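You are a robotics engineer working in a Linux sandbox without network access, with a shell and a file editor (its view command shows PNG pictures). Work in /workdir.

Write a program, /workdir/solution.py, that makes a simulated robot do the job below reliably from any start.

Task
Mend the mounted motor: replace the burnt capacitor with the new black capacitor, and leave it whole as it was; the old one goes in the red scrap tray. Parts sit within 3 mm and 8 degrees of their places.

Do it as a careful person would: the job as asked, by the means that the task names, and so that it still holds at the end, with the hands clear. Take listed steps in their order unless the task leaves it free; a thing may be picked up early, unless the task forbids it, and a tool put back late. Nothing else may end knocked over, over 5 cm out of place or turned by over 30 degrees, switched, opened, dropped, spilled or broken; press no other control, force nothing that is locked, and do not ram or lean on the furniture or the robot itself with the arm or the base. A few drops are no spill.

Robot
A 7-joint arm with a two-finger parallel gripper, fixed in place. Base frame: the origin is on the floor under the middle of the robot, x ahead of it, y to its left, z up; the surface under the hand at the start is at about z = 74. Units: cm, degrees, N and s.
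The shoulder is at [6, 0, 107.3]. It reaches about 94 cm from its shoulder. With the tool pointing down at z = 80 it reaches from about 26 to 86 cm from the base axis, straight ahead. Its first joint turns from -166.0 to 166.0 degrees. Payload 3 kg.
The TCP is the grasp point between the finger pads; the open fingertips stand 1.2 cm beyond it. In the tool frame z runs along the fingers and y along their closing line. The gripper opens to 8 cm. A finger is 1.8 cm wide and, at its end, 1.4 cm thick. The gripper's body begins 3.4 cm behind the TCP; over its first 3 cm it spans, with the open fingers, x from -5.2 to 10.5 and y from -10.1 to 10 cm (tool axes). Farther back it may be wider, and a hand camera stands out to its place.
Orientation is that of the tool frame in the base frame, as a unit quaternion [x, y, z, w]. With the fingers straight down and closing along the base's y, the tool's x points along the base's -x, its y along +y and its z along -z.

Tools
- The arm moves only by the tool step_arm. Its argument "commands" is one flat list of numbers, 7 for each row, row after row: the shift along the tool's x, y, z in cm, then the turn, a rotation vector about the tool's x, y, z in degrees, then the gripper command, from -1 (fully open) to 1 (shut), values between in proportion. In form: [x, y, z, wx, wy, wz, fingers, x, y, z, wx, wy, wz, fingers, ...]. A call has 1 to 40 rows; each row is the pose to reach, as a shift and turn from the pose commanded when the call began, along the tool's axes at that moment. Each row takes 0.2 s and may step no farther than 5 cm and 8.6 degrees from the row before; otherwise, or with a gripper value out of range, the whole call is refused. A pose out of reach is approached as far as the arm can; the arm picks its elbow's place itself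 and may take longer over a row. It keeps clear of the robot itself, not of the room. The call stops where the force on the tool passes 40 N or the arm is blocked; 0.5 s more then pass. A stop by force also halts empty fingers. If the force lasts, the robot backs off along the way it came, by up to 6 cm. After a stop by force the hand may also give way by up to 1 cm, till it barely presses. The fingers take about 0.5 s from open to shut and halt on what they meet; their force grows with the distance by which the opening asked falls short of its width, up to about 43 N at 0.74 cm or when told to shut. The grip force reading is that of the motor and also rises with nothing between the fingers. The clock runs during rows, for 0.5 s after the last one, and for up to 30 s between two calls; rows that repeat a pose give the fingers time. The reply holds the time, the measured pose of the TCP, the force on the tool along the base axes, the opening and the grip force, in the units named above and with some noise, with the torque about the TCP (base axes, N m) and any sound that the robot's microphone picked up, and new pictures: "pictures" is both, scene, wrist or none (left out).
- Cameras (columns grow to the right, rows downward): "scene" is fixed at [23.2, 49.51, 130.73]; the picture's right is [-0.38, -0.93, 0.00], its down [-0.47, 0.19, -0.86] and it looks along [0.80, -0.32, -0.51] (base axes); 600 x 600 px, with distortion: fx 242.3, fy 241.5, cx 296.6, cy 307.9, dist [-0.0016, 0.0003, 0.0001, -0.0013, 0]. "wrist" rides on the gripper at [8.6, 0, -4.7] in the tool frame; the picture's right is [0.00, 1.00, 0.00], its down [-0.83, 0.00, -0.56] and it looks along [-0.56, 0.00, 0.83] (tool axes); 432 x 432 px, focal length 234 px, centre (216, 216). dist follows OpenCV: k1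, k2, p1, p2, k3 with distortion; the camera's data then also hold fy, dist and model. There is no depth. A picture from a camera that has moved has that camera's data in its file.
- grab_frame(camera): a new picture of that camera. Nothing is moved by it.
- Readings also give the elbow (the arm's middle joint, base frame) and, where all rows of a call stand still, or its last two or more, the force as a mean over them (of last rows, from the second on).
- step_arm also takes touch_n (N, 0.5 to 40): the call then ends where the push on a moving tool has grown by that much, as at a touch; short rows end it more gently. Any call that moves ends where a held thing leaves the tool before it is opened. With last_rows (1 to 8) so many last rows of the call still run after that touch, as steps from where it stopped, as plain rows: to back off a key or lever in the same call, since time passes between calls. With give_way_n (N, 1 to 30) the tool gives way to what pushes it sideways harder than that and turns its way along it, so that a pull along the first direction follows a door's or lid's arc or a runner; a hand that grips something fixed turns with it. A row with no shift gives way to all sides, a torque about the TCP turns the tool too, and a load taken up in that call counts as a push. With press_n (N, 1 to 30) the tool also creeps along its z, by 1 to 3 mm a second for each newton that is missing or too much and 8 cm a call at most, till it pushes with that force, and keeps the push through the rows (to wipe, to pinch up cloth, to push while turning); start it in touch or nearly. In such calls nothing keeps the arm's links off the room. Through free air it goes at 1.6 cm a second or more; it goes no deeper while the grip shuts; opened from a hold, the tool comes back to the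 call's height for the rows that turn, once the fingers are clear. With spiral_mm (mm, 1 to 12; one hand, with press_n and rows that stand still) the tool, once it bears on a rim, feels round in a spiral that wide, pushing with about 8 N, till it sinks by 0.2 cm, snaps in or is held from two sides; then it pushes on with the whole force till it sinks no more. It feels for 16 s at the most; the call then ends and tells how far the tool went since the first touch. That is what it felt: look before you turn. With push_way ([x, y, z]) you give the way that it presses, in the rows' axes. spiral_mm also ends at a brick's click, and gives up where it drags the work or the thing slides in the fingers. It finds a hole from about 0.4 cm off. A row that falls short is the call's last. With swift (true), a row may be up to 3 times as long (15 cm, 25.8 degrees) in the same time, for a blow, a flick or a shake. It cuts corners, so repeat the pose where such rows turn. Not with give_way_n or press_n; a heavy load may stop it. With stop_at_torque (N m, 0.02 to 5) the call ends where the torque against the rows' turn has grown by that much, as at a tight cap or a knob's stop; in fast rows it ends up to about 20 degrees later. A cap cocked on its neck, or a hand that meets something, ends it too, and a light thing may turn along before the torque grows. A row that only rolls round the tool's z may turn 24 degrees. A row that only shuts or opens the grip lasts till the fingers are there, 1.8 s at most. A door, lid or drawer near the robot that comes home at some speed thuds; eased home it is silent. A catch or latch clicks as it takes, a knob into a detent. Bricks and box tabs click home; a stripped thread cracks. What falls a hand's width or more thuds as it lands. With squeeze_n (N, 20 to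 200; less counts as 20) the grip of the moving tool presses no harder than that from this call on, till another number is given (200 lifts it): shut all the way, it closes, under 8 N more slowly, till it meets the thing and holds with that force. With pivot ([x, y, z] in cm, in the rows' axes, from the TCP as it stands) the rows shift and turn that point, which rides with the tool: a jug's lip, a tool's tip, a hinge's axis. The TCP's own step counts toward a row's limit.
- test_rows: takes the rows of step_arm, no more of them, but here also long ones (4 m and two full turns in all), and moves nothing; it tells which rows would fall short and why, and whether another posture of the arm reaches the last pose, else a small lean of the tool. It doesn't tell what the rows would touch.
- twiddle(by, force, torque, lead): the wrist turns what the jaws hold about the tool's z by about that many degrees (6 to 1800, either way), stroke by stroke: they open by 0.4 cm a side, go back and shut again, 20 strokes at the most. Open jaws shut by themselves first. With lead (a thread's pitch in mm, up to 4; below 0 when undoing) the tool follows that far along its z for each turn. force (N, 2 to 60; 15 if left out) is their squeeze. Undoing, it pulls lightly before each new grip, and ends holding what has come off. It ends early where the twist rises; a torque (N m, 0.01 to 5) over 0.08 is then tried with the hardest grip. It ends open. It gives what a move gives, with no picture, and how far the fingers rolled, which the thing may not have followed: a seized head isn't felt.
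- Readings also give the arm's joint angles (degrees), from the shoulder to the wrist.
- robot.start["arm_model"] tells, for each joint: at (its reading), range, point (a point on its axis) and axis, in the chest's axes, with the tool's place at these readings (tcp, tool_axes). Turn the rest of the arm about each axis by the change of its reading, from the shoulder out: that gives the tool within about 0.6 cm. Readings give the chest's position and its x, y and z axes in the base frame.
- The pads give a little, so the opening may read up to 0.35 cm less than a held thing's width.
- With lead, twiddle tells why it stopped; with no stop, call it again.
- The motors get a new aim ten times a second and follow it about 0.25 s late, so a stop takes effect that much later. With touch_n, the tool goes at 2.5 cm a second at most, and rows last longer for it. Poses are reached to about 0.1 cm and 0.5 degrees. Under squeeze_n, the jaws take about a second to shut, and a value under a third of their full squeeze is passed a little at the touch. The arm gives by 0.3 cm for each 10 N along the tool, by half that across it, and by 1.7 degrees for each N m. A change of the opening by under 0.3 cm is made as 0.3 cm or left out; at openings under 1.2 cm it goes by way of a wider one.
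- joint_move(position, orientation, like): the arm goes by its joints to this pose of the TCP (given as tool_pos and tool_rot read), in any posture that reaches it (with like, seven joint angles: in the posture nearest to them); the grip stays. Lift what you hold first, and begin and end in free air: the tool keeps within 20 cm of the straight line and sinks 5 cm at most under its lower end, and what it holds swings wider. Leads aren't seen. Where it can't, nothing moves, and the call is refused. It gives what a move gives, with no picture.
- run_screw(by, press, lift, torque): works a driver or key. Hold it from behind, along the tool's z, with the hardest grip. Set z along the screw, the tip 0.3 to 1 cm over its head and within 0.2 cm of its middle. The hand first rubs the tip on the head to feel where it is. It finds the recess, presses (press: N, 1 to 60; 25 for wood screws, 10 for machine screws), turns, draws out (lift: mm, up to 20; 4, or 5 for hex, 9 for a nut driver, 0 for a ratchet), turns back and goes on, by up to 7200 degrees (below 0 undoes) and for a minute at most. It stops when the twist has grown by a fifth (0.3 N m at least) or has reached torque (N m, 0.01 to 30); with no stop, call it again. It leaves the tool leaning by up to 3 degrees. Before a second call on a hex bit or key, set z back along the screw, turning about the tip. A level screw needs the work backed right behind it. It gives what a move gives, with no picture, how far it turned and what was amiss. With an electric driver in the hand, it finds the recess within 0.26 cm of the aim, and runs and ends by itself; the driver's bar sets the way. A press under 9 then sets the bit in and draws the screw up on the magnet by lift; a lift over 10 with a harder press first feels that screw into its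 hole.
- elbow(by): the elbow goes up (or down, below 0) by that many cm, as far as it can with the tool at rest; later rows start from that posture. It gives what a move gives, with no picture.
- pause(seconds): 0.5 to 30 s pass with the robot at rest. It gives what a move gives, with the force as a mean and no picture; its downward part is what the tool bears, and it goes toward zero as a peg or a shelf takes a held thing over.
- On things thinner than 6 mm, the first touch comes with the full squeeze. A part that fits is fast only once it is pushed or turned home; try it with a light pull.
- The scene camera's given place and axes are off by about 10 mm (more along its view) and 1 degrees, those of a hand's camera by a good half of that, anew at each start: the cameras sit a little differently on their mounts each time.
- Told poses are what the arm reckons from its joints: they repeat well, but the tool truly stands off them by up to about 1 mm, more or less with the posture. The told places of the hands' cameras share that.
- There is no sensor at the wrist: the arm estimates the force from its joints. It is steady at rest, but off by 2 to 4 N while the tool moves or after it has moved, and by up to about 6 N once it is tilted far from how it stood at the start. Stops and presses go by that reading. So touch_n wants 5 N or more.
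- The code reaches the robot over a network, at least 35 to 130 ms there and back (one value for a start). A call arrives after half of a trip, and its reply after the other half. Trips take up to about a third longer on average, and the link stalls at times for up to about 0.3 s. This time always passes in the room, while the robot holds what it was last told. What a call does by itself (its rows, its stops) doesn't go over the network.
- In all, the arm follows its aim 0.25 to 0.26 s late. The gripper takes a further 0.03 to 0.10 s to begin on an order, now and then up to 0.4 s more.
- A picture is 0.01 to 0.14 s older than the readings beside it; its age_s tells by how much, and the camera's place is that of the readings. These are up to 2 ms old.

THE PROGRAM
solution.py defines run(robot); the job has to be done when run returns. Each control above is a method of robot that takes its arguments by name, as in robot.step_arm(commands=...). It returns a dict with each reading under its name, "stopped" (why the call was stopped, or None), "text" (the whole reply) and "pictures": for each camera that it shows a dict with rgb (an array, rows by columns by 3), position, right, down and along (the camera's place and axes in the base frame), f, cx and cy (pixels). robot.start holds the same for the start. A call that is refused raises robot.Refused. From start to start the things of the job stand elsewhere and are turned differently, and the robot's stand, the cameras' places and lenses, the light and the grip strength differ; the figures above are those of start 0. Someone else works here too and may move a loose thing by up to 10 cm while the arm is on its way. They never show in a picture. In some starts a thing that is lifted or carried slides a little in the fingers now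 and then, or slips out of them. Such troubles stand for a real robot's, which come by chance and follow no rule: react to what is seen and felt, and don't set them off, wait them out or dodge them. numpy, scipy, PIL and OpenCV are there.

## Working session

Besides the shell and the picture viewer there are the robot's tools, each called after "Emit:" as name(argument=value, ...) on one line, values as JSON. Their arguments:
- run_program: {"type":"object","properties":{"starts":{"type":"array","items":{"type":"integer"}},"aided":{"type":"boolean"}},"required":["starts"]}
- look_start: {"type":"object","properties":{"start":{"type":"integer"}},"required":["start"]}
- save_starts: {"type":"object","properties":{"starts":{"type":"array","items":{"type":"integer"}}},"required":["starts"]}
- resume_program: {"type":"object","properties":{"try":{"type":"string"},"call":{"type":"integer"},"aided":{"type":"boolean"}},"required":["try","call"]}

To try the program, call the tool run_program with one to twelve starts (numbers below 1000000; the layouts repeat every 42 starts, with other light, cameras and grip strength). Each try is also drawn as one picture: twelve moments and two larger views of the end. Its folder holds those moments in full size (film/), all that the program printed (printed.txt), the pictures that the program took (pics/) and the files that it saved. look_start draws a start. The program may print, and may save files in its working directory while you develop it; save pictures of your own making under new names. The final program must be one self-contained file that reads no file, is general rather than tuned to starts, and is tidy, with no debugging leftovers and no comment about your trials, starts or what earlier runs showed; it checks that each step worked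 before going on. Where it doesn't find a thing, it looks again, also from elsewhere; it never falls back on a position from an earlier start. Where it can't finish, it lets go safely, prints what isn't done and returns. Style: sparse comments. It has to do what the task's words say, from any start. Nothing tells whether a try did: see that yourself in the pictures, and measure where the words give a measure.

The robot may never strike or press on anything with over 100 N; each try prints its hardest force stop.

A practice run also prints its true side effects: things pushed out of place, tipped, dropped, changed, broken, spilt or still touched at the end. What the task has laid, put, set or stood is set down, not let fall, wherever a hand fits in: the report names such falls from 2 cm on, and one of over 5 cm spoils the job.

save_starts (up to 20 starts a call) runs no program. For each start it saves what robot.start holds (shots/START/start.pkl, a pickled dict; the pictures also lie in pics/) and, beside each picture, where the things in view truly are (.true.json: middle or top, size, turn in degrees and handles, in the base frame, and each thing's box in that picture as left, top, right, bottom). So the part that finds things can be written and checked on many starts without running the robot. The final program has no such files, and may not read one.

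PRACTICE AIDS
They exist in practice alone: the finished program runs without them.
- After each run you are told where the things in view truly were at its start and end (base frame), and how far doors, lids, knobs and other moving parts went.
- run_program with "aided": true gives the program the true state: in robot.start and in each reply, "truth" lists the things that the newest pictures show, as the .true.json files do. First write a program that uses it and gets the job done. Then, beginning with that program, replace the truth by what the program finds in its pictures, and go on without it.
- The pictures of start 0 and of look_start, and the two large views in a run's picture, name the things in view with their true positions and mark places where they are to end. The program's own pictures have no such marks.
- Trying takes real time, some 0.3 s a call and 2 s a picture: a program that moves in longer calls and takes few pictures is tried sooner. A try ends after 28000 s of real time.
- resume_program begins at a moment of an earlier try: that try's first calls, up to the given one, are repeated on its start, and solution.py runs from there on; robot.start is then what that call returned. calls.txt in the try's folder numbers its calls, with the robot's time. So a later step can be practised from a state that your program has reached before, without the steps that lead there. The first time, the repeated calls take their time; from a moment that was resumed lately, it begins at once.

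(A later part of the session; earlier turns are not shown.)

```bash
cd /workdir && cat src/f_job.py
```

```text
# Looks at the bench: x, y, distance, yaw and pitch.
SURVEY = [(-10, 15, 28, 0, 10), (0, 0, 24, -55, 0), (-2, -6, 20, 0, 25), (2, -6, 24, 55, 0), (-12, -22, 28, 0, 10)]
AREAS = [(-6, -10), (-10, 8), (6, 12), (8, -14), (-18, -10), (-8, -26), (-6, 22)]
FOUND = 0.55
# How far a held part may be off, along and about the tool's axes.
SLIDES = [(0.4, 0.1, 0.4, 4, 0, 3), (0.5, 0.1, 0.5, 2, 10, 0), (0.6, 0.2, 0.6, 6, 12, 5)]


def sits_at(T, place, reach, tilt):
    """Whether a part with the pose T is at a place, either way round."""
    return any(far < reach and turn < tilt for far, turn in (gap(T, place @ pose(yaw=yaw)) for yaw in (0, 180)))


class Job:
    def __init__(self, robot):
        self.robot, self.arm = robot, Arm(robot)
        self.mount, self.bench, self.room = np.eye(4), None, None
        self.new, self.old, self.cover, self.tray = self.parts = make_parts()
        self.load, self.grasp = None, None

    def seat(self, part):
        return self.bench @ pose(z=part.seat)

    def known(self, but=None):
        boxes = bench_boxes(self.bench)
        for part in self.parts:
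            if part is not but and part.pose is not None:
                boxes.update(part.boxes(part.pose))
        if self.arm.held and but not in (None, self.load):
            boxes.update(self.load.boxes(self.arm.pose @ inv(self.grasp)))
        return boxes

    def view(self):
        view = View(self.robot.grab_frame(camera="wrist")["pictures"]["wrist"], self.arm.width, self.mount)
        if self.room and not self.arm.held:
            self.room.note(view)
        return view

    def body(self):
        """Points on the hand and on what it holds."""
        points = hand_points(self.arm.width)
        return np.float32(np.r_[points, apply(inv(self.grasp), self.load.points)]) if self.arm.held else points

    def travel(self, T):
        """Goes to T, or to the height of travel over it; what is held is carried low and slowly."""
        heights = self.room.heights(self.known().values(), 0.8)
        lowest = TABLE_Z + (3 if self.arm.held else 9)
        care = dict(step=2.5, touch_n=18) if self.arm.held else {}
        self.arm.move(*self.room.route(heights, self.arm.pose, T, self.body(), lowest), **care)
        if not self.arm.held:
            self.arm.bend_elbow()
            if lean_of(T) < 20:
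                self.arm.raise_elbow()

    def look_at(self, spot, distance, turn=0, pitch=12):
        """Takes a picture of a spot, at the nearest pitch that is clear and within reach."""
        pitches = np.array([12, 0, -12, -24])
        tools = np.array([looking(spot, distance, bearing(pose(*spot)) + turn, each) for each in pitches])
        spare = self.room.spare(self.room.heights(self.known().values(), 1.0), tools, self.body())
        lifts = np.maximum(np.maximum(1.5 - spare, TABLE_Z + 10 - tools[:, 2, 3]), 0)
        for k in np.argsort(lifts + 0.25 * abs(pitches - pitch)):
            if self.arm.reaches(raised(tools[k], lifts[k])):
                self.travel(raised(tools[k], lifts[k]))
                break
        return self.view()

    def sight_bench(self):
        """Sweeps high over the table; yields each likely pose of the bench."""
        height, ahead = max(self.arm.pose[2, 3], TABLE_Z + 31), bearing(self.arm.pose)
        for turn in (None, 35, 0, -35, 70, -70):
            if turn is not None:
                self.arm.move(pose(*SHOULDER, 0, np.clip(ahead + turn, -80, 80)) @ hand(42, 0, height))
            score, bench = find_plate([self.view()])
            for sure in (1.0, 0.5):
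                if 0.15 < score < sure:
                    T = looking(apply(bench, [2, 0, 0]), 42, bearing(bench), 0)
                    score, bench = find_plate([self.view()]) if self.arm.visit(raised(T, height - T[2, 3])) else (0, None)
            if score > 0.42:
                yield bench
                self.arm.move(raised(self.arm.pose, height - self.arm.pose[2, 3]))

    def survey(self):
        for bench in self.sight_bench():
            self.arm.visit(bench @ looking([0, -4, 0], 31, 0, 0))
            views = [self.view()]
            score, bench = find_plate(views)
            if score > 0.35:
                views += [self.view() for x, y, *way in SURVEY if self.arm.visit(bench @ looking([x, y, 0], *way))]
                mount, bench, fitting = calibrate(views, bench)
                if fitting >= 60:
                    break
        else:
            raise Setback("the motor was not found")
        self.mount, self.bench, self.room = mount, bench, Room(bench)
        for view in views:
            view.mount = mount
            self.room.note(view)
        self.cover.pose, self.old.pose = self.seat(self.cover), self.seat(self.old)
        for part in (self.tray, self.new):
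            score, part.pose = self.find(part, views, bench[:3, 3], 40)
            if score < 1.5 * FOUND:
                self.locate(part, bench[:3, 3] if part.pose is None else part.pose[:3, 3])
        self.room.solid = self.room.back & self.room.wide(self.known().values())

    def find(self, part, views, middle, reach):
        """Searches the views for a part within reach of a spot."""
        known = self.known(part)
        spots = apply(self.bench, grid(np.arange(-28, 21, 0.7), np.arange(-40, 32, 0.7), [0]))
        spots = spots[norm(spots[:, :2] - middle[:2], axis=1) < reach]
        if part is self.tray:
            return search(part, views, known, spots)
        hints = [self.seat(part), self.bench @ BLOCK][:1 + bool(part.pins)]
        hints = [place for place in hints if norm(place[:2, 3] - middle[:2]) < reach and not self.taken(part, place)]
        self.room.screen(known.values(), views)
        score, place = search(part, views, known, spots, hints)
        if place is None:
            return 0.0, None
        if any(sits_at(place @ pose(roll=180), hint, 0.7, 15) for hint in hints):
            place = place @ pose(roll=180)
        floats = self.room.spare(self.room.tops(known.values(), 0.3), place[None], part.points)[0] > 0.8
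        return (0.0, None) if floats else (score, place)

    def seek(self, part, spot, reach, distance, pitch):
        spot = np.array([*spot[:2], TABLE_Z + 1])
        return self.find(part, [self.look_at(spot, distance, turn, pitch) for turn in (-55, 0, 55)], spot, reach)

    def taken(self, part, place):
        twin = self.old if part is self.new else self.new
        return bool(part.pins) and twin.pose is not None and gap(twin.pose, place)[0] < 1.5

    def locate(self, part, near):
        """Looks for a part from three sides, first near where it was and then all over the bench."""
        part.pose = None
        for spot in [near] + [apply(self.bench, [x, y, 0]) for x, y in AREAS]:
            score, place = self.seek(part, spot, 14, 22, 12)
            if score > 0.5 * FOUND and (score < 1.8 * FOUND or norm(place[:2, 3] - spot[:2]) > 8 or part is self.cover and lean_of(place) > 10):
                score, place = self.seek(part, place[:3, 3], 4, 2 * part.half.max() + 15, 12 if part is self.tray else -10)
            if score > FOUND:
                part.pose = place
                return
        raise Setback(f"the {part.name} was not found")

    def check(self, part, view, least=0.7 * FOUND):
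        """Whether a view agrees with where a part is thought to be; corrects that pose, or forgets it."""
        evidence = Evidence(view, part, part.pose[:3, 3], self.known(part))
        share = evidence.visible(part.pose)
        if share < 0.3:
            return True
        score, place = track([evidence], part.pose, [(0.4, 0.4, 0, 5, 0, 0)])
        far, turn = gap(place, part.pose)
        if score < least * share or far > 0.5 * part.half.max() or turn > 12:
            part.pose = None
        elif not sits_at(part.pose, self.seat(part), 0.01, 0.1):
            part.pose = place
        return part.pose is not None

    def measure(self, view):
        """Corrects the grasp for how the part has slid or turned between the pads; returns how well that fits."""
        place = view.tool @ inv(self.grasp)
        evidence = [Evidence(view, self.load, place[:3, 3], self.known(), FINE_PRINT if self.load is self.new else ROUGH_PRINT)]
        score, place = track(evidence, place, SLIDES, view.tool)
        if score > 0.8 * FOUND:
            self.grasp = inv(place) @ view.tool
        return score

    def planner(self, part):
        return Planner(self.arm, self.room, self.bench, self.tray.pose, part, list(self.known(part).values()))

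    def take(self, part, aim):
        arm, missed = self.arm, part.missed
        for _ in range(3):
            planned = part.pose
            plugged = sits_at(part.pose, self.seat(part), 0.7, 8) or sits_at(part.pose, self.bench @ BLOCK, 0.7, 15)
            tool, grasp, width, opening = self.planner(part).choose_pick(aim, 3 + lean_of(planned) if plugged else 60, missed)
            part.missed = missed + [tool]
            over = apply(planned, part.corners)[:, 2].max() + 1.25 - tool[2, 3]
            self.travel(raised(tool, over + 4))
            arm.open(opening)
            for height in (over + 4, over + 0.8):
                arm.move(raised(part.pose @ inv(planned) @ tool, height), step=2.5)
                if not self.check(part, self.view()):
                    raise Setback(f"the {part.name} is not where it was")
                if not sits_at(part.pose, planned, 0.35, 5):
                    break
            else:
                break
        tool = part.pose @ inv(planned) @ tool
        part.pose = part.left = None
        if not arm.feel(tool, 0.3):
            raise Setback(f"the fingers met something on their way to the {part.name}")
        arm.settle(tool)
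        arm.shut(width)
        part.missed = []
        self.room.bare |= self.room.tops(part.boxes(planned).values(), 1.6) > 0
        self.load, self.grasp = part, grasp @ inv(tool) @ arm.pose
        self.grasp[:3, :3] = grasp[:3, :3]
        arm.move(raised(arm.pose, 1.5), step=0.3 if plugged else 0.7)

    def put(self, part, aim):
        arm, planner = self.arm, self.planner(part)
        for again in range(3):
            planned = self.grasp
            kind, place = planner.choose_place(aim, planned, arm.held)
            self.travel(place @ planned)
            view = self.view()
            self.measure(view)
            if kind == "tray" and not again and not self.check(self.tray, view, 0.5 * FOUND):
                raise Setback("the tray is not where it was")
            far, turn = gap(planned, self.grasp)
            if far < 0.3 and turn < 3:
                break
        entry = {"seat": 1.3 if part.pins else 1.85, "block": 1.3}.get(kind, 0.8)
        if not arm.feel(raised(place @ self.grasp, entry), 0.3):
            raise Setback(f"the {part.name} met something on its way down")
        if kind == "seat":
            self.plug_in(place, entry)
        else:
            self.set_down(place, entry, kind)
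        self.let_go()
        part.left, part.pose = kind, levelled(part, place)
        if kind == "table":
            part.staged.append(place)
        self.withdraw()
        if kind == "loose" or gap(part.pose, place)[1] > 12:
            part.pose = None
        else:
            arm.open()
            over = hand(*place[:2, 3], TABLE_Z + 10, angles(self.bench)[0])
            if arm.reaches(over):
                self.travel(over)
            self.check(part, self.view(), 1.1 * FOUND)

    def short_of(self, place):
        """How far the held part still is above its place."""
        return (self.arm.pose @ inv(self.grasp))[2, 3] - place[2, 3]

    def line_up(self, place, height):
        self.measure(self.view())
        self.arm.settle(raised(place @ self.grasp, height))

    def plug_in(self, place, entry):
        """Feels the held part into the socket and presses it till it snaps home."""
        arm = self.arm
        for spiral in (3, 4):
            self.line_up(place, entry)
            if lean_of(arm.pose) > 15:
                raise Setback(f"the {self.load.name} has turned in the fingers")
            arm.snapped = False
            arm.press(28, spiral_mm=spiral)
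            if not arm.snapped and self.measure(self.view()) > FOUND and self.short_of(place) < 0.6:
                self.push_home()
            if arm.snapped:
                return
            arm.move(raised(arm.pose, entry - self.short_of(place)), step=0.3)
        raise Setback(f"the {self.load.name} did not snap home")

    def push_home(self):
        """Under load the arm yields outward and can leave the part on the socket's rim, so it is drawn inward."""
        arm = self.arm
        inward = -pose(yaw=bearing(arm.pose))[:3, 0]
        for _ in range(5):
            shift = 0.03 * arm.force * [1, 1, 0] + 0.15 * inward
            arm.press(30, 12, shift / max(norm(shift) / 0.35, 1))
            if arm.snapped:
                break
        arm.ease()

    def set_down(self, place, entry, kind):
        if kind == "block":
            self.line_up(place, entry)
        if not self.arm.feel(raised(place @ self.grasp, -0.7), 1.1, 0.2) and kind == "block":
            self.arm.press(10, spiral_mm=4)
        if self.short_of(place) > (0.55 if kind in ("block", "park") else 1.3):
            raise Setback(f"the {self.load.name} did not go down into its place")

    def let_go(self):
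        """Opens the fingers and lifts them a little; if the part comes along on a pad, sets it down afresh."""
        arm, width, down = self.arm, self.arm.held, self.arm.pose
        for _ in range(4):
            arm.open(width + RELEASE)
            arm.move(raised(down, 1.2), step=0.7)
            view = self.view()
            places = [tool @ inv(self.grasp) for tool in (down, view.tool @ pose(y=RELEASE / 2), view.tool @ pose(y=-RELEASE / 2))]
            evidence = [Evidence(view, self.load, places[0][:3, 3], self.known())]
            stays, *clings = (refine(evidence, place, [0.1, 0.1, 0.1, 1.5, 1.5, 1.5], softness=(0.05, 0))[0] for place in places)
            if max(clings) < max(stays, 1.2 * FOUND):
                return
            arm.feel(down, 0.3)
            arm.shut(width)
        raise Setback(f"the {self.load.name} clings to a finger")

    def withdraw(self):
        """Lifts the empty hand straight out from among the things."""
        self.arm.move(raised(self.arm.pose, max(TABLE_Z + 10 - self.arm.pose[2, 3], 0)), step=2.5)

    def arrived(self, part, aim):
        if aim == "seat":
            return part.left == "seat" and sits_at(part.pose, self.seat(part), 0.6, 5)
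        if aim == "block":
            return sits_at(part.pose, self.bench @ BLOCK, 0.6, 15)
        if aim == "tray":
            return (abs((inv(self.tray.pose) @ part.pose)[:3, 3]) < self.tray.half - 0.5).all()
        return part.left == "park" and part.pose[2, 2] > 0.98

    def bring(self, part, aim):
        """Moves a part, by as many steps and fresh tries as it takes, until it is seen to be at its aim."""
        near, troubles, fumbles = self.arm.pose, [], 0
        for _ in range(30):
            try:
                if self.tray.pose is None:
                    self.locate(self.tray, near[:3, 3])
                if not self.arm.held:
                    if part.pose is None:
                        self.locate(part, near[:3, 3])
                    if self.arrived(part, aim):
                        return
                    fumbles = 0
                    self.take(part, aim)
                # What fails twice in one hold is set down, to be taken afresh.
                self.put(part, aim if fumbles < 2 else "park" if fumbles == 2 and aim == "seat" else None)
                near = self.arm.pose
            except Setback as setback:
                troubles.append(str(setback))
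                if troubles.count(str(setback)) > 8:
                    raise
                print(f"Trying again: {setback}.")
                fumbles += 1
                near, part.pose = self.arm.pose if part.pose is None else part.pose, None
                self.recover()
        raise Setback(f"the {part.name} could not be brought to its place")

    def recover(self):
        arm = self.arm
        try:
            if arm.held:
                arm.move(raised(arm.pose, 1.5), step=0.7)
                return
            if arm.fingers == 1 and arm.width > 0.5:
                arm.open(min(arm.width + RELEASE, 8))
            self.withdraw()
            arm.open()
        except Setback:
            arm.raise_elbow()
        if not arm.held:
            arm.bend_elbow()

    def scrap(self):
        self.check(self.tray, self.look_at(self.tray.pose[:3, 3], 24))
        self.bring(self.old, "tray")

    def inspect(self):
        self.check(self.old, self.look_at(self.old.pose[:3, 3], 20), 0.5 * FOUND)
        self.bring(self.old, "tray")
        self.travel(self.bench @ hand(z=10))
        self.check(self.cover, self.view(), 1.1 * FOUND)
        self.bring(self.cover, "seat")

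    def leave(self):
        """Sets down what is still held, and takes the hand clear."""
        arm = self.arm
        if arm.held:
            with suppress(Setback):
                self.put(self.load, None)
        if arm.held:
            with suppress(Setback):
                arm.feel(raised(arm.pose, TABLE_Z - arm.pose[2, 3]), 99)
                arm.open(arm.held + RELEASE)
        with suppress(Setback):
            arm.move(raised(arm.pose, max(TABLE_Z + 20 - arm.pose[2, 3], 0)))


def run(robot):
    job = Job(robot)
    steps = [("find the motor, the tray and the new capacitor", job.survey),
             ("stand the new capacitor in the block", lambda: job.bring(job.new, "block")),
             ("take the cover off", lambda: job.bring(job.cover, "park")),
             ("put the burnt capacitor in the tray", job.scrap),
             ("plug the new capacitor in", lambda: job.bring(job.new, "seat")),
             ("put the cover back", lambda: job.bring(job.cover, "seat")),
             ("look the work over", job.inspect)]
    report = "The motor is mended and the burnt capacitor is in the tray."
    for done, (_, step) in enumerate(steps):
        try:
            step()
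        except (Setback, robot.Refused) as trouble:
            report = f"Stopped, because {trouble}. Not done: {'; '.join(name for name, _ in steps[done:])}."
            break
    job.leave()
    print(report)
```

```bash
cd /workdir && cat src/b2_bench.py src/b3_parts.py src/b_view.py
```

```text
def find_plate(views):
    """The likeliest place of the motor's plate: a bluish oblong with wood round it."""
    inside = shell([8, 4, 0], 0.8) + [4.5, 0, 0.4]
    inside = inside[(inside[:, 0] < -2.5) | (abs(inside[:, 1]) > 3.5)]
    around = np.r_[grid([-5], np.arange(-4, 4.1, 0.4), [0]), grid(np.arange(-4, 9.0), [-5.6, 5.6], [0])]
    spots = grid(np.arange(-20, 90.0), np.arange(-90, 90.0), [TABLE_Z])
    blues = [blur(ramp(view.pale, 0.4, 0.8), 1.5) for view in views]
    spots = spots[lookup(blur(blues[-1], 12), views[-1].project(spots)) > 0.15]
    best = 0.0, None
    for yaw in range(-80, 81, 5) if len(spots) else ():
        places = poses(np.c_[spots, yaw + bearing(poses(np.c_[spots, 0 * spots])), 0 * spots[:, :2]])
        score = 0
        for view, blue in zip(views, blues):
            pixels = view.project(apply(places, inside))
            score += (np.sqrt(lookup(blue, pixels).mean(1)) * (1 - lookup(view.wood, pixels).mean(1)) ** 3
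                      * lookup(view.wood, view.project(apply(places, around))).mean(1)) / len(views)
        if score.max() > best[0]:
            best = score.max(), places[score.argmax()]
    return best


def find_edges(image, pixels, normals, reach):
    """How far along each normal the image falls most steeply, and by how much."""
    steps = np.arange(-reach - 1, reach + 1.01, 0.25)
    profile = lookup(image, pixels[:, None] + normals[:, None] * steps[:, None])
    fall = profile[:, :-8] - profile[:, 8:]
    steps, peak = steps[4:-4], fall.argmax(1)
    weight = np.maximum(fall - 0.6 * fall.max(1, keepdims=True), 0) * (abs(steps - steps[peak, None]) < 2) + 1e-9
    return weight @ steps / weight.sum(1), fall.max(1)


def landmarks(width):
    """Edges as points, outward normals and directions: the plate's, the block's holes' and the fingertips'."""
    plate = [[x, 4.5 * side, 0.4, 0, side, 0] for x in np.arange(-3, 12.1, 0.5) for side in (1, -1)]
    plate += [[4.5 + 8.5 * side, y, 0.4, side, 0, 0] for y in np.arange(-3.5, 3.6, 0.25) for side in (1, -1)]
    circle = [(np.cos(turn), np.sin(turn)) for turn in np.radians(range(0, 360, 30))]
    holes = [[-3 + 0.31 * c, y + 0.31 * s, 1.1, c, s, 0] for y in (-13.4, -11.6) for c, s in circle]
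    tips = [[0.9, side * (width / 2 + y), 1.0, 0, 0, 1] for y in np.arange(0.3, 0.8, 0.04) for side in (1, -1)]
    groups = zip(map(np.array, (plate, holes, tips)), ([0, 0, 1], [0, 0, 1], [1, 0, 0]))
    return [(rows[:, :3], rows[:, 3:], np.cross(rows[:, 3:], up)) for rows, up in groups]


def calibrate(views, bench):
    """Fits the camera's seat on the hand and the bench's pose; also counts the points that fit on the holes."""
    spread = np.array([0.8, 0.8, 0.8, 1, 1, 1, 3, 3, 0.1, 10, 0.02, 0.03, 0.06])
    marks = [(view, kind, *group) for view in views for kind, group in enumerate(landmarks(view.width))]

    def frame(p, view, kind):
        return inv(view.told @ pose(*p[:6])) @ (view.tool if kind == 2 else bench @ pose(*p[6:10]))

    def misfits(p):
        return [((view.pixels(apply(frame(p, view, kind), points + p[10 + kind] * normals)) - found) * way).sum(1)
                for view, kind, points, normals, found, way in matches]

    p = np.zeros(13)
    for reach in (18, 12, 6, 3, 2, 1.5):
        matches = []
        for view, kind, points, normals, along in marks:
            local, marked = frame(p, view, kind), points + p[10 + kind] * normals
            pixels = view.pixels(apply(local, marked))
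            way = (view.pixels(apply(local, marked + 0.1 * along)) - pixels)[:, ::-1] * [1, -1]
            way /= norm(way, axis=1, keepdims=True)
            image = -view.plain.mean(2) if kind else blur(view.plain[..., 2] - view.plain[..., 0], 0.6)
            shift, fall = find_edges(image, pixels, way, (reach, min(reach, 2.5), 3 * reach)[kind])
            found = pixels + way * shift[:, None]
            keep = (fall > 0.08) & (lookup(view.wood, found + 4 * way) > 0.5) & (kind == 0 or reach < 6)
            if kind == 0:
                eye = inv(local)[:3, 3]
                tall = [box(np.eye(4), [-2.3, -3.1, 0.5], [2.3, 3.1, 5.8]), box(np.eye(4), [5.7, -3.3, 0.5], [12.3, 3.3, 6])]
                keep &= (((eye - points) * normals).sum(1) < 2) & (free_share(eye, points, tall) == 1)
            matches.append((view, kind, points[keep], normals[keep], found[keep], way[keep]))
        p = least_squares(lambda q: np.concatenate(misfits(q) + [0.3 * q / spread]), p,
                          loss="cauchy", f_scale=max(reach / 5, 0.4), x_scale=spread).x
    return pose(*p[:6]), bench @ pose(*p[6:10]), (abs(np.concatenate(misfits(p)[1::3])) < 0.8).sum()
# The print on both broad faces of a capacitor, in cells of half a millimetre.
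LABEL = """
..........................................................
....--+-..........-++++++++...................-----------.
...-+##+-........-+########-..................++#######++.
.-+#####-........-########+-..................+###++++++-.
.-######-........-###------.......---....---..+##+------..
.-++-###-........-###---.........-+#+-..-+++..+##-........
....-###-........-######++.......-+##-..-+#+..+##-........
....-###-........-########+......-+##-..-+#+..+##+------..
....-###-........-#########-.....-+##-..-+#+..+##+++++++-.
....-###-........-+++--+###+.....-+##-..-+#+..+########+-.
....-###-..............-###+.....-+##-..-+#+..+##++------.
....-###-........-++-..-###+.....-+##+..-+#+..+##-........
..---###--..-+++-+###+-+###+.....-+##+--+##+..+##-........
.-+#######+-+##+--########+-......+####++##+..+##-........
.+#########-+##+..+#######-.......-+####++#+..+##-........
.-++++++++-.-++-...-++#++-.........-+++-.---..----........
..........................................................
..........................................................
..........................................................
..........................................................
..........................................................
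..........................................................
..........................................................
..........................................................
..........................................................
..........................................................
.....-+-..-++++-.-+++-....-+-...-+-.....-+--....-++++-....
.....+#+--####+--+###+....+#+..-++-.....+##-...-+#####+...
....-##+--#++--.+#+-++-...-++-.-++-....-+##+...+#+--+#+-..
...-++#+--##++--+#-.+#-...-++-.+++.....-++++-.-##-...--...
..-+++++--####+++#-.+#+....-++-++-.....++++#+.-#+-........
..+#+++#-----+#++#-.+#+....-+++++-....-+#++#+--##-........
..+#####+--..+#++#+-+#-.....+++++.....+######--+#-..-++...
..-+++##++++++#++#++++-.....-+#+-....-+#+--+#+-+#++++#+-..
.....-++--+###+--+##++......-+++.....-++-..-++--+####+-...
......--..--+--..--+-........---......--....--...-++--....
..........................................................
..........................................................
""".split()
UPRIGHT, FLAT, ON_EDGE, UPSIDE_DOWN = (0, 0), (-90, 0), (0, 90), (0, 180)


def sample_print(cells, weight):
    """Points on a broad face, so many cells apart, and their ink."""
    ink = np.float32([[".-+#".index(cell) for cell in line] for line in LABEL])
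    ink = cv2.resize(ink, None, fx=1 / cells, fy=1 / cells, interpolation=cv2.INTER_AREA)
    down, across = 0.05 * cells * (grid(*map(np.arange, ink.shape)).T + 0.5)
    return np.float32(np.c_[np.ones(ink.size), across - 1.45, 1.05 - down]), weight * (ink - ink.mean()).ravel() / ink.std()


ROUGH_PRINT, FINE_PRINT = sample_print(2, 1), sample_print(1, 3)


class Part:
    """A loose part: a block with rounded upright edges, z towards its top, y along its width."""

    def __init__(self, name, half, radius, colour, twins, rests, seat=0.0, pins=0.0, printed=0.0, hollow=0.0):
        self.name, self.half, self.colour, self.twins, self.rests = name, np.array(half), colour, twins, rests
        self.seat, self.pins, self.printed, self.hollow = seat, pins, printed, hollow
        self.pose, self.left, self.missed, self.staged = None, None, [], []
        self.extents = [(-self.half, self.half)] + [([-0.1, -1, -half[2] - pins], [0.1, 1, 0])] * bool(pins)
        self.points = np.float32(np.concatenate([apply(T, shell(half, 0.5)) for T, half in self.boxes(np.eye(4)).values()]))
        self.corners = np.concatenate([apply(T, shell(half, 99)) for T, half in self.boxes(np.eye(4)).values()])
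        x, y, z = self.half - (0.03 if pins else 0)
        cut = 0.586 * radius
        corners = np.array([[x, cut - y], [x, y - cut], [x - cut, y], [cut - x, y]])
        corners = np.c_[np.r_[corners, -corners], np.zeros(8)]
        ways = np.roll(corners, -1, 0) - corners
        outward = np.cross(ways, [0, 0, 1]) / norm(ways, axis=1, keepdims=True)
        up, step = np.array([0, 0, z]), np.sqrt(np.mean(half)) / 4.5

        def cells(length):
            count = int(np.ceil(length / step))
            return (np.arange(count) + 0.5) / count

        def patch(origin, a, b, normal):
            shares = grid(cells(norm(a)), cells(norm(b)))
            return [[*(origin + s @ [a, b]), *normal, norm(a) * norm(b) / len(shares)] for s in shares]

        def line(origin, way, *normals):
            shares = cells(1.5 * norm(way))
            return [[*(origin + s * way), *way / len(shares), *normals[0], *normals[1]] for s in shares]

        faces, edges = [], []
        for k, (corner, way, normal) in enumerate(zip(corners, ways, outward)):
            faces += patch(corner - up, way, 2 * up, normal)
            edges += line(corner - up, 2 * up, normal, outward[k - 1])
            edges += line(corner + up, way, normal, up / z) + line(corner - up, way, normal, -up / z)
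        for side in (1, -1):
            faces += patch(np.array([cut / 4 - x, cut / 4 - y, side * z]), [2 * x - cut / 2, 0, 0], [0, 2 * y - cut / 2, 0], [0, 0, side])
        self.faces, self.edges = np.float32(faces), np.float32(edges)
        self.area = self.faces[:, 6].sum() / 4

    def boxes(self, T):
        return {f"{self.name} {k}": box(T, *extent) for k, extent in enumerate(self.extents)}

    def bottom(self, T):
        """Height of the lowest point."""
        return apply(T, self.corners)[..., 2].min(-1)


def black(view, body):
    neutral = ramp(abs(view.green + 0.05), 0.3, 0.18) * ramp(view.warm, -0.8, -0.6)
    return ramp(view.pale, 0.12, 0.35) * neutral, ramp(body, -0.6, -1.2) * neutral


def brown(view, body):
    dark = ramp(body - cv2.medianBlur(np.uint8(50 * view.light + 170), 101) / np.float32(50) + 3.4, -0.2, -0.6)
    unpainted = ramp(view.green, -0.3, -0.18) * ramp(view.warm, -0.55, -0.35)
    foreign = np.maximum(ramp(view.pale, 0.12, 0.35), dark) * unpainted
    return foreign, np.maximum(foreign, 0.8) * unpainted * ramp(body, -0.4, -1.0)


def grey(view, body):
    foreign = ramp(view.pale, 0.08, 0.28) * ramp(abs(view.green + 0.05), 0.3, 0.18)
    return foreign, foreign * ramp(view.pale, 0.8, 0.65) * ramp(body, -1.6, -1.1)


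def red(view, body):
    return (ramp(view.green, -0.15, -0.3) * ramp(view.warm, 0.2, 0.5),) * 2


class Evidence:
    """What a view says about the pose of a part near a place, given the boxes of all else that is known."""

    def __init__(self, view, part, place, known, samples=ROUGH_PRINT):
        self.view, self.part, self.samples = view, part, samples
        self.distance = norm(place - view.camera[:3, 3])
        self.scale = view.focal / self.distance
        size = int(0.2 * self.scale) * 2 + 3
        body = cv2.morphologyEx(view.light, cv2.MORPH_OPEN, np.ones((size, size)))
        foreign, alike = part.colour(view, body)
        near = view.nearness(known.values(), 0.12)
        unsure = view.nearness([b for name, b in known.items() if name.split()[0] in part.twins], 0.12)
        fingers = view.nearness(finger_boxes(view.tool, view.width), 0.12)
        plate, tray = ((near > 0) & (near == view.nearness([known[name]] if name in known else [], 0.12)) for name in ("plate", "tray 0"))
        if plate.any():
            warmer, lighter = (c - np.percentile(c[plate], 35) for c in (view.warm, view.light))
            alike = alike * np.where(plate, np.maximum(ramp(warmer, 0.1, 0.22), ramp(lighter, 0.1, 0.3)), 1)
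        area = np.where(near > 0, 0.6 * (2 * alike - 1), foreign * (1.3 + 0.7 * alike) - 1)
        area = np.where(tray, 2 * ramp(view.green, -0.45, -0.22) - 1, area) * (unsure + fingers + view.blank == 0)
        smooth = blur(view.plain, 0.6)
        across, down = (cv2.Sobel(smooth, -1, *order) / 8 for order in ((1, 0), (0, 1)))
        turned = np.dstack([(across ** 2 - down ** 2).mean(2), 2 * (across * down).mean(2)])
        power = norm(turned, axis=2)
        strongest = np.sqrt(cv2.dilate(power, np.ones((5, 5)))) + 0.012 * blur(smooth.mean(2), 2) + 0.004
        self.near = np.maximum(near, fingers)
        shade = view.light if part.hollow else np.minimum(view.light - body, 1.2)
        self.sharp = np.float32(np.dstack([area, turned / strongest[..., None] ** 2, shade]))
        self.focus(0)

    def focus(self, softness):
        sigma = softness * self.scale
        self.image = blur(self.sharp, sigma) if sigma > 0.5 else self.sharp
        self.gain, self.fill = np.sqrt(1 + sigma ** 2), 0.25 + 3 * softness

    def read(self, local):
        pixels = self.view.pixels(local)
        return pixels, lookup(self.image, pixels), lookup(self.near, pixels) * local[..., 2] < 1

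    def visible(self, place):
        """The share of the part that neither the fingers nor other things hide."""
        local, faces = inv(self.view.camera) @ place, self.part.faces
        facing = ((inv(local)[:3, 3] - faces[:, :3]) * faces[:, 3:6]).sum(1)
        return np.average(self.read(apply(local, faces[:, :3]))[2], weights=np.maximum(facing, 0) * faces[:, 6])

    def terms(self, places):
        """How well the outline is filled, the edges are met and the print is matched, for a stack of poses."""
        local = np.float32(inv(self.view.camera) @ places)
        eye = -(local[:, None, :3, 3] @ local[:, :3, :3])[:, 0]
        faces, edges = self.part.faces, self.part.edges

        def facing(points, normals):
            return eye @ normals.T - (points * normals).sum(1)

        points = apply(local, faces[:, :3])
        _, values, seen = self.read(points)
        weight = np.maximum(facing(faces[:, :3], faces[:, 3:6]), 0) * faces[:, 6] / np.maximum(points[..., 2], 1) ** 3
        filled = (weight * values[..., 0] * seen).sum(1) * self.distance ** 2 / self.part.area

        pixels, values, seen = self.read(apply(local, edges[:, :3]))
        du, dv = np.moveaxis(self.view.pixels(apply(local, edges[:, :3] + edges[:, 3:6])) - pixels, -1, 0)
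        one, other = facing(edges[:, :3], edges[:, 6:9]), facing(edges[:, :3], edges[:, 9:])
        weight = (one * other < 0) + 0.5 * ramp(np.minimum(one, other), 0.05 * self.distance, 0.25 * self.distance) * (edges[:, 11] != 0)
        length = np.hypot(du, dv) + 1e-6
        met = self.gain * (values[..., 1] * (dv ** 2 - du ** 2) - values[..., 2] * 2 * du * dv) / length - 0.2 * length
        met = (weight * met * seen).sum(1) / (2 * np.sqrt(self.part.area) * self.scale)

        return filled, met, self.part.printed * label(self, local, eye) if self.part.printed else 0 * met


def label(evidence, local, eye):
    """How well the print on the broad face that is turned to the camera matches."""
    local[:, :3, :2] *= np.sign(eye[:, :1, None])
    points, pattern = evidence.samples
    _, values, seen = evidence.read(apply(local, points))
    ink = (values[..., 3] - values[..., 3].mean(1, keepdims=True)) * seen
    matched = ink @ pattern / np.sqrt((ink ** 2).mean(1) + 0.003) / len(pattern)
    return matched * ramp((abs(eye[:, 0]) - 1) / norm(eye, axis=1), 0.1, 0.5)


def rim(evidence, place):
    """Counts against a pose whose end in view has a light rim though it should be shut, or the reverse."""
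    half, local = evidence.part.half, inv(evidence.view.camera) @ place
    eye = inv(local)[:3, 3]
    sides = np.r_[grid([-1, 1], np.linspace(-0.7, 0.7, 8), [1]), grid(np.linspace(-0.6, 0.6, 6), [-1, 1], [1])] * np.sign(eye[2])
    (_, outer, seen), (_, inner, _) = (evidence.read(apply(local, sides * (half - [inset, inset, 0]))) for inset in (0.17, 0.6))
    seen = seen & (outer[:, 3] != 0)
    hollow = ramp(np.clip(outer[:, 3] - inner[:, 3], -0.1, 0.4) @ seen / (seen.sum() + 1), 0.05, 0.17)
    return abs(hollow - (eye[2] < 0)) * seen.mean() * ramp((abs(eye[2]) - half[2]) / norm(eye), 0.1, 0.4)


def judge(evidence, places):
    return np.concatenate([np.mean([np.dot([e.fill, 1, 1], e.terms(places[k:k + 300])) for e in evidence], 0)
                           for k in range(0, len(places), 300)])


def refine(evidence, place, spread, axes=np.eye(4), softness=(0.25, 0.12, 0)):
    """Improves a pose by a shrinking random search; spread is in cm and degrees along the given axes."""
    random = np.random.default_rng(0)
    part, spread = evidence[0].part, np.array(spread, float)
    pivot = pose(*place[:3, 3])
    pivot[:3, :3] = axes[:3, :3]
    mean, scatter = np.zeros(6), np.eye(6)
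    for level in softness:
        for e in evidence:
            e.focus(level)
        for _ in range(5):
            steps = random.multivariate_normal(mean, scatter, 25 * np.count_nonzero(spread))
            places = pivot @ poses(steps * spread) @ inv(pivot) @ place
            scores = judge(evidence, places) - 2 * np.maximum(TABLE_Z - 0.15 - part.bottom(places), 0)
            best = steps[np.argsort(-scores)[:len(steps) // 7]]
            scatter = 0.3 * scatter + 0.7 * (best - mean).T @ (best - mean) / len(best)
            mean = best.mean(0)
    place = pivot @ pose(*mean * spread) @ inv(pivot) @ place
    return np.mean([np.dot([0.6, 1, 1], e.terms(place[None])) for e in evidence]), place


def best_of(fits):
    return max(fits, key=lambda fit: fit[0], default=(0.0, None))


def track(evidence, place, spreads, axes=np.eye(4)):
    """Fits a pose that is thought to be known; each wider spread counts only where it fits clearly better."""
    best = refine(evidence, place, np.divide(spreads[0], 4), axes, (0.05, 0))
    for spread in spreads:
        fit = refine(evidence, refine(evidence, place, spread, axes)[1], np.divide(spread, 4), axes, (0, 0))
        best = fit if fit[0] > best[0] + 0.12 else best
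    return turn_over(evidence, best, 0.3)


def turn_over(evidence, fit, margin):
    """The same outline with top and bottom swapped, if that fits better."""
    fits = [refine(evidence, fit[1] @ pose(roll=roll), [0.03, 0.03, 0.03, 0, 0, 0], softness=(0,)) for roll in (0, 180)]
    same, other = (score - np.mean([e.part.hollow * rim(e, place) for e in evidence]) for score, place in fits)
    return fits[1] if other > same + margin else fit


def support(spots, known):
    """The height of what is known to be under each spot."""
    height = np.full(len(spots), TABLE_Z)
    for T, half in known.values():
        over = (abs(apply(inv(T), spots)[:, :2]) < half[:2]).all(1)
        height[over] = np.maximum(height[over], T[2, 3] + half[2])
    return height


def settle_fit(evidence, place):
    """Fits a pose that rests level, and a leaning one where that fits clearly better."""
    level = refine(evidence, place, [0.4, 0.4, 0, 6, 0, 0])
    if len(evidence[0].part.rests) == 1:
        return level
    free = refine(evidence, level[1], [0.4, 0.4, 0.4, 8, 10, 10])
    free = refine(evidence, free[1], [0.15, 0.15, 0.15, 3, 3, 3], softness=(0.1, 0))
    return turn_over(evidence, free if free[0] > level[0] + 0.1 else level, 0.05)


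def gather(part, views, known, spot):
    """The evidence of the three nearest views that show a spot."""
    views = [view for view in views if view.shows(spot, 0.6 * part.half.max())]
    views.sort(key=lambda view: norm(view.camera[:3, 3] - spot))
    return [Evidence(view, part, spot, known) for view in views[:3]]


def search(part, views, known, spots, hints=()):
    """The best fitting pose of a part near any of the spots or hinted poses, with its score."""
    spots = np.c_[spots[:, :2], support(spots, known) + part.half.mean()]
    evidence = [Evidence(view, part, spots.mean(0), known) for view in views]
    heat = sum(lookup(blur(e.sharp[..., 0].clip(-0.1), 0.5 * part.half.mean() * e.scale), e.view.project(spots)) for e in evidence)
    offsets = np.linspace(-1, 1, 5) * 0.6 * part.half.max()
    guesses = []
    for _ in range(4):
        spot, warmth = spots[heat.argmax()], heat.max()
        heat[norm(spots - spot, axis=1) < 2 * part.half.max()] = -1
        evidence = gather(part, views, known, spot) if warmth > 0.05 else []
        for e in evidence:
            e.focus(0.25)
        for pitch, roll in part.rests if evidence else ():
            yaws = range(0, 360 if pitch or roll % 180 else 180, 15)
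            places = poses(grid(spot[0] + offsets, spot[1] + offsets, [0], yaws, [pitch], [roll]))
            places[:, 2, 3] = support(places[:, :3, 3], known) - part.bottom(places)
            scores = judge(evidence, places)
            for _ in range(3):
                best = places[scores.argmax()]
                guesses.append((scores.max(), best, evidence))
                scores[(places[:, :3, :3] * best[:3, :3]).sum((1, 2)) > 2] = -9
    guesses.sort(key=lambda guess: -guess[0])
    guesses = [(place, evidence) for _, place, evidence in guesses[:7]]
    guesses += [(place, gather(part, views, known, place[:3, 3])) for place in hints]
    guesses = [(refine(evidence, place, [0.4, 0.4, 0.2, 6, 5, 5])[0], place, evidence) for place, evidence in guesses if evidence]
    guesses.sort(key=lambda guess: -guess[0])
    return best_of([settle_fit(evidence, place) for _, place, evidence in guesses[:3]])


def make_parts():
    fallen = FLAT, ON_EDGE, UPSIDE_DOWN
    new = Part("new capacitor", (1.0, 1.9, 1.5), 0.15, black, ("motor", "hub", "burnt", "cover"), fallen, 3.4, 0.9, printed=1.0)
    old = Part("burnt capacitor", (1.0, 1.9, 1.5), 0.15, brown, ("motor", "hub", "new", "cover", "block"), fallen, 3.4, 0.9, printed=0.5)
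    cover = Part("cover", (2.0, 2.8, 2.35), 0.65, grey, ("motor", "hub", "shaft", "socket", "flange"), (UPRIGHT, *fallen), 3.15, hollow=0.7)
    tray = Part("tray", (5.45, 4.95, 1.5), 1.2, red, (), (UPRIGHT,))
    tray.extents = [([-5.5, -5, -1.5], [5.5, 5, -1.1]), ([-5.5, -5, -1.5], [-5.2, 5, 1.5]), ([5.2, -5, -1.5], [5.5, 5, 1.5]),
                    ([-5.5, -5, -1.5], [5.5, -4.7, 1.5]), ([-5.5, 4.7, -1.5], [5.5, 5, 1.5])]
    return new, old, cover, tray
def ramp(value, zero, one):
    return np.clip((value - zero) / (one - zero), 0, 1)


def blur(image, sigma):
    return cv2.GaussianBlur(image, (0, 0), sigma)


def lookup(image, pixels):
    """Reads an image between its pixels; outside it reads zero."""
    flat = np.float32(pixels).reshape(-1, 2)
    rows = np.pad(flat, ((0, -len(flat) % 1024 + 1024), (0, 0))).reshape(-1, 1024, 2)
    values = cv2.remap(image, rows, None, cv2.INTER_LINEAR).reshape((-1,) + image.shape[2:])
    return values[:len(flat)].reshape(pixels.shape[:-1] + image.shape[2:])


class View:
    """A wrist picture, with its colours taken relative to the wood of the table."""

    def __init__(self, picture, width, mount):
        self.width, self.mount, self.blank = width, mount, False
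        self.told = pose(*picture["position"])
        self.told[:3, :3] = Rotation.from_matrix(np.c_[picture["right"], picture["down"], picture["along"]]).as_matrix()
        self.tool = self.told @ inv(LENS)
        self.focal, self.centre = picture["f"], np.float32([picture["cx"] - 0.5, picture["cy"] - 0.5])
        self.rgb = picture["rgb"].astype(np.float32)
        red, green, blue = np.log(blur(self.rgb, 0.7) + 4).transpose(2, 0, 1)
        light, warm, green = (red + green + blue) / 3, red - blue, green - (red + blue) / 2
        wood = (abs(warm - 0.7) < 0.38) & (abs(green - 0.11) < 0.09) & (light > 3.7)
        lit = wood & (light >= np.median(light[wood])) if wood.sum() > 500 else light >= np.median(light)
        self.light, self.warm, self.green = (c - np.median(c[lit]) for c in (light, warm, green))
        self.plain = self.rgb / np.median(self.rgb[lit], 0)
        # Wood grows warmer in the shade; allowing for that, it has no paleness.
        self.pale = 0.3 * np.maximum(-self.light - 0.2, 0) - self.warm
        self.wood = ramp(self.pale, 0.3, 0.15) * ramp(self.pale, -0.5, -0.3) * ramp(abs(self.green - 0.03), 0.18, 0.12)

    @property
    def camera(self):
        return self.told @ self.mount

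    def pixels(self, local):
        return local[..., :2] / np.maximum(local[..., 2:], 0.01) * self.focal + self.centre

    def project(self, points):
        return self.pixels(apply(inv(self.camera), points))

    def shows(self, spot, reach):
        """Whether the surroundings of a spot lie in the picture, and its middle clear of the fingers."""
        framed = (abs(self.project(spot + shell([reach, reach, 0], 99)) - self.centre) < self.centre).all()
        return framed and free_share(self.camera[:3, 3], spot[None], finger_boxes(self.tool, self.width))[0] == 1

    def nearness(self, boxes, margin):
        """For each pixel the inverse depth of the nearest box that it shows, or zero."""
        image = np.zeros(self.light.shape, np.float32)
        for T, half in boxes:
            T, half = inv(self.camera) @ T, half + margin
            corners = apply(T, shell(half, 99))
            if corners[:, 2].max() > 1:
                mask = np.zeros(image.shape, np.uint8)
                cv2.fillConvexPoly(mask, cv2.convexHull(np.int32(np.clip(self.pixels(corners), -2e4, 2e4))), 1)
                far = 100 * np.c_[(np.c_[columns, rows] - self.centre) / self.focal, np.ones(len(rows))]
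                share = free_share(np.zeros(3), far, [(T, half)])
                image[rows, columns] = np.maximum(image[rows, columns], (share < 1) / (100 * share + 2 * margin))
        return image
```

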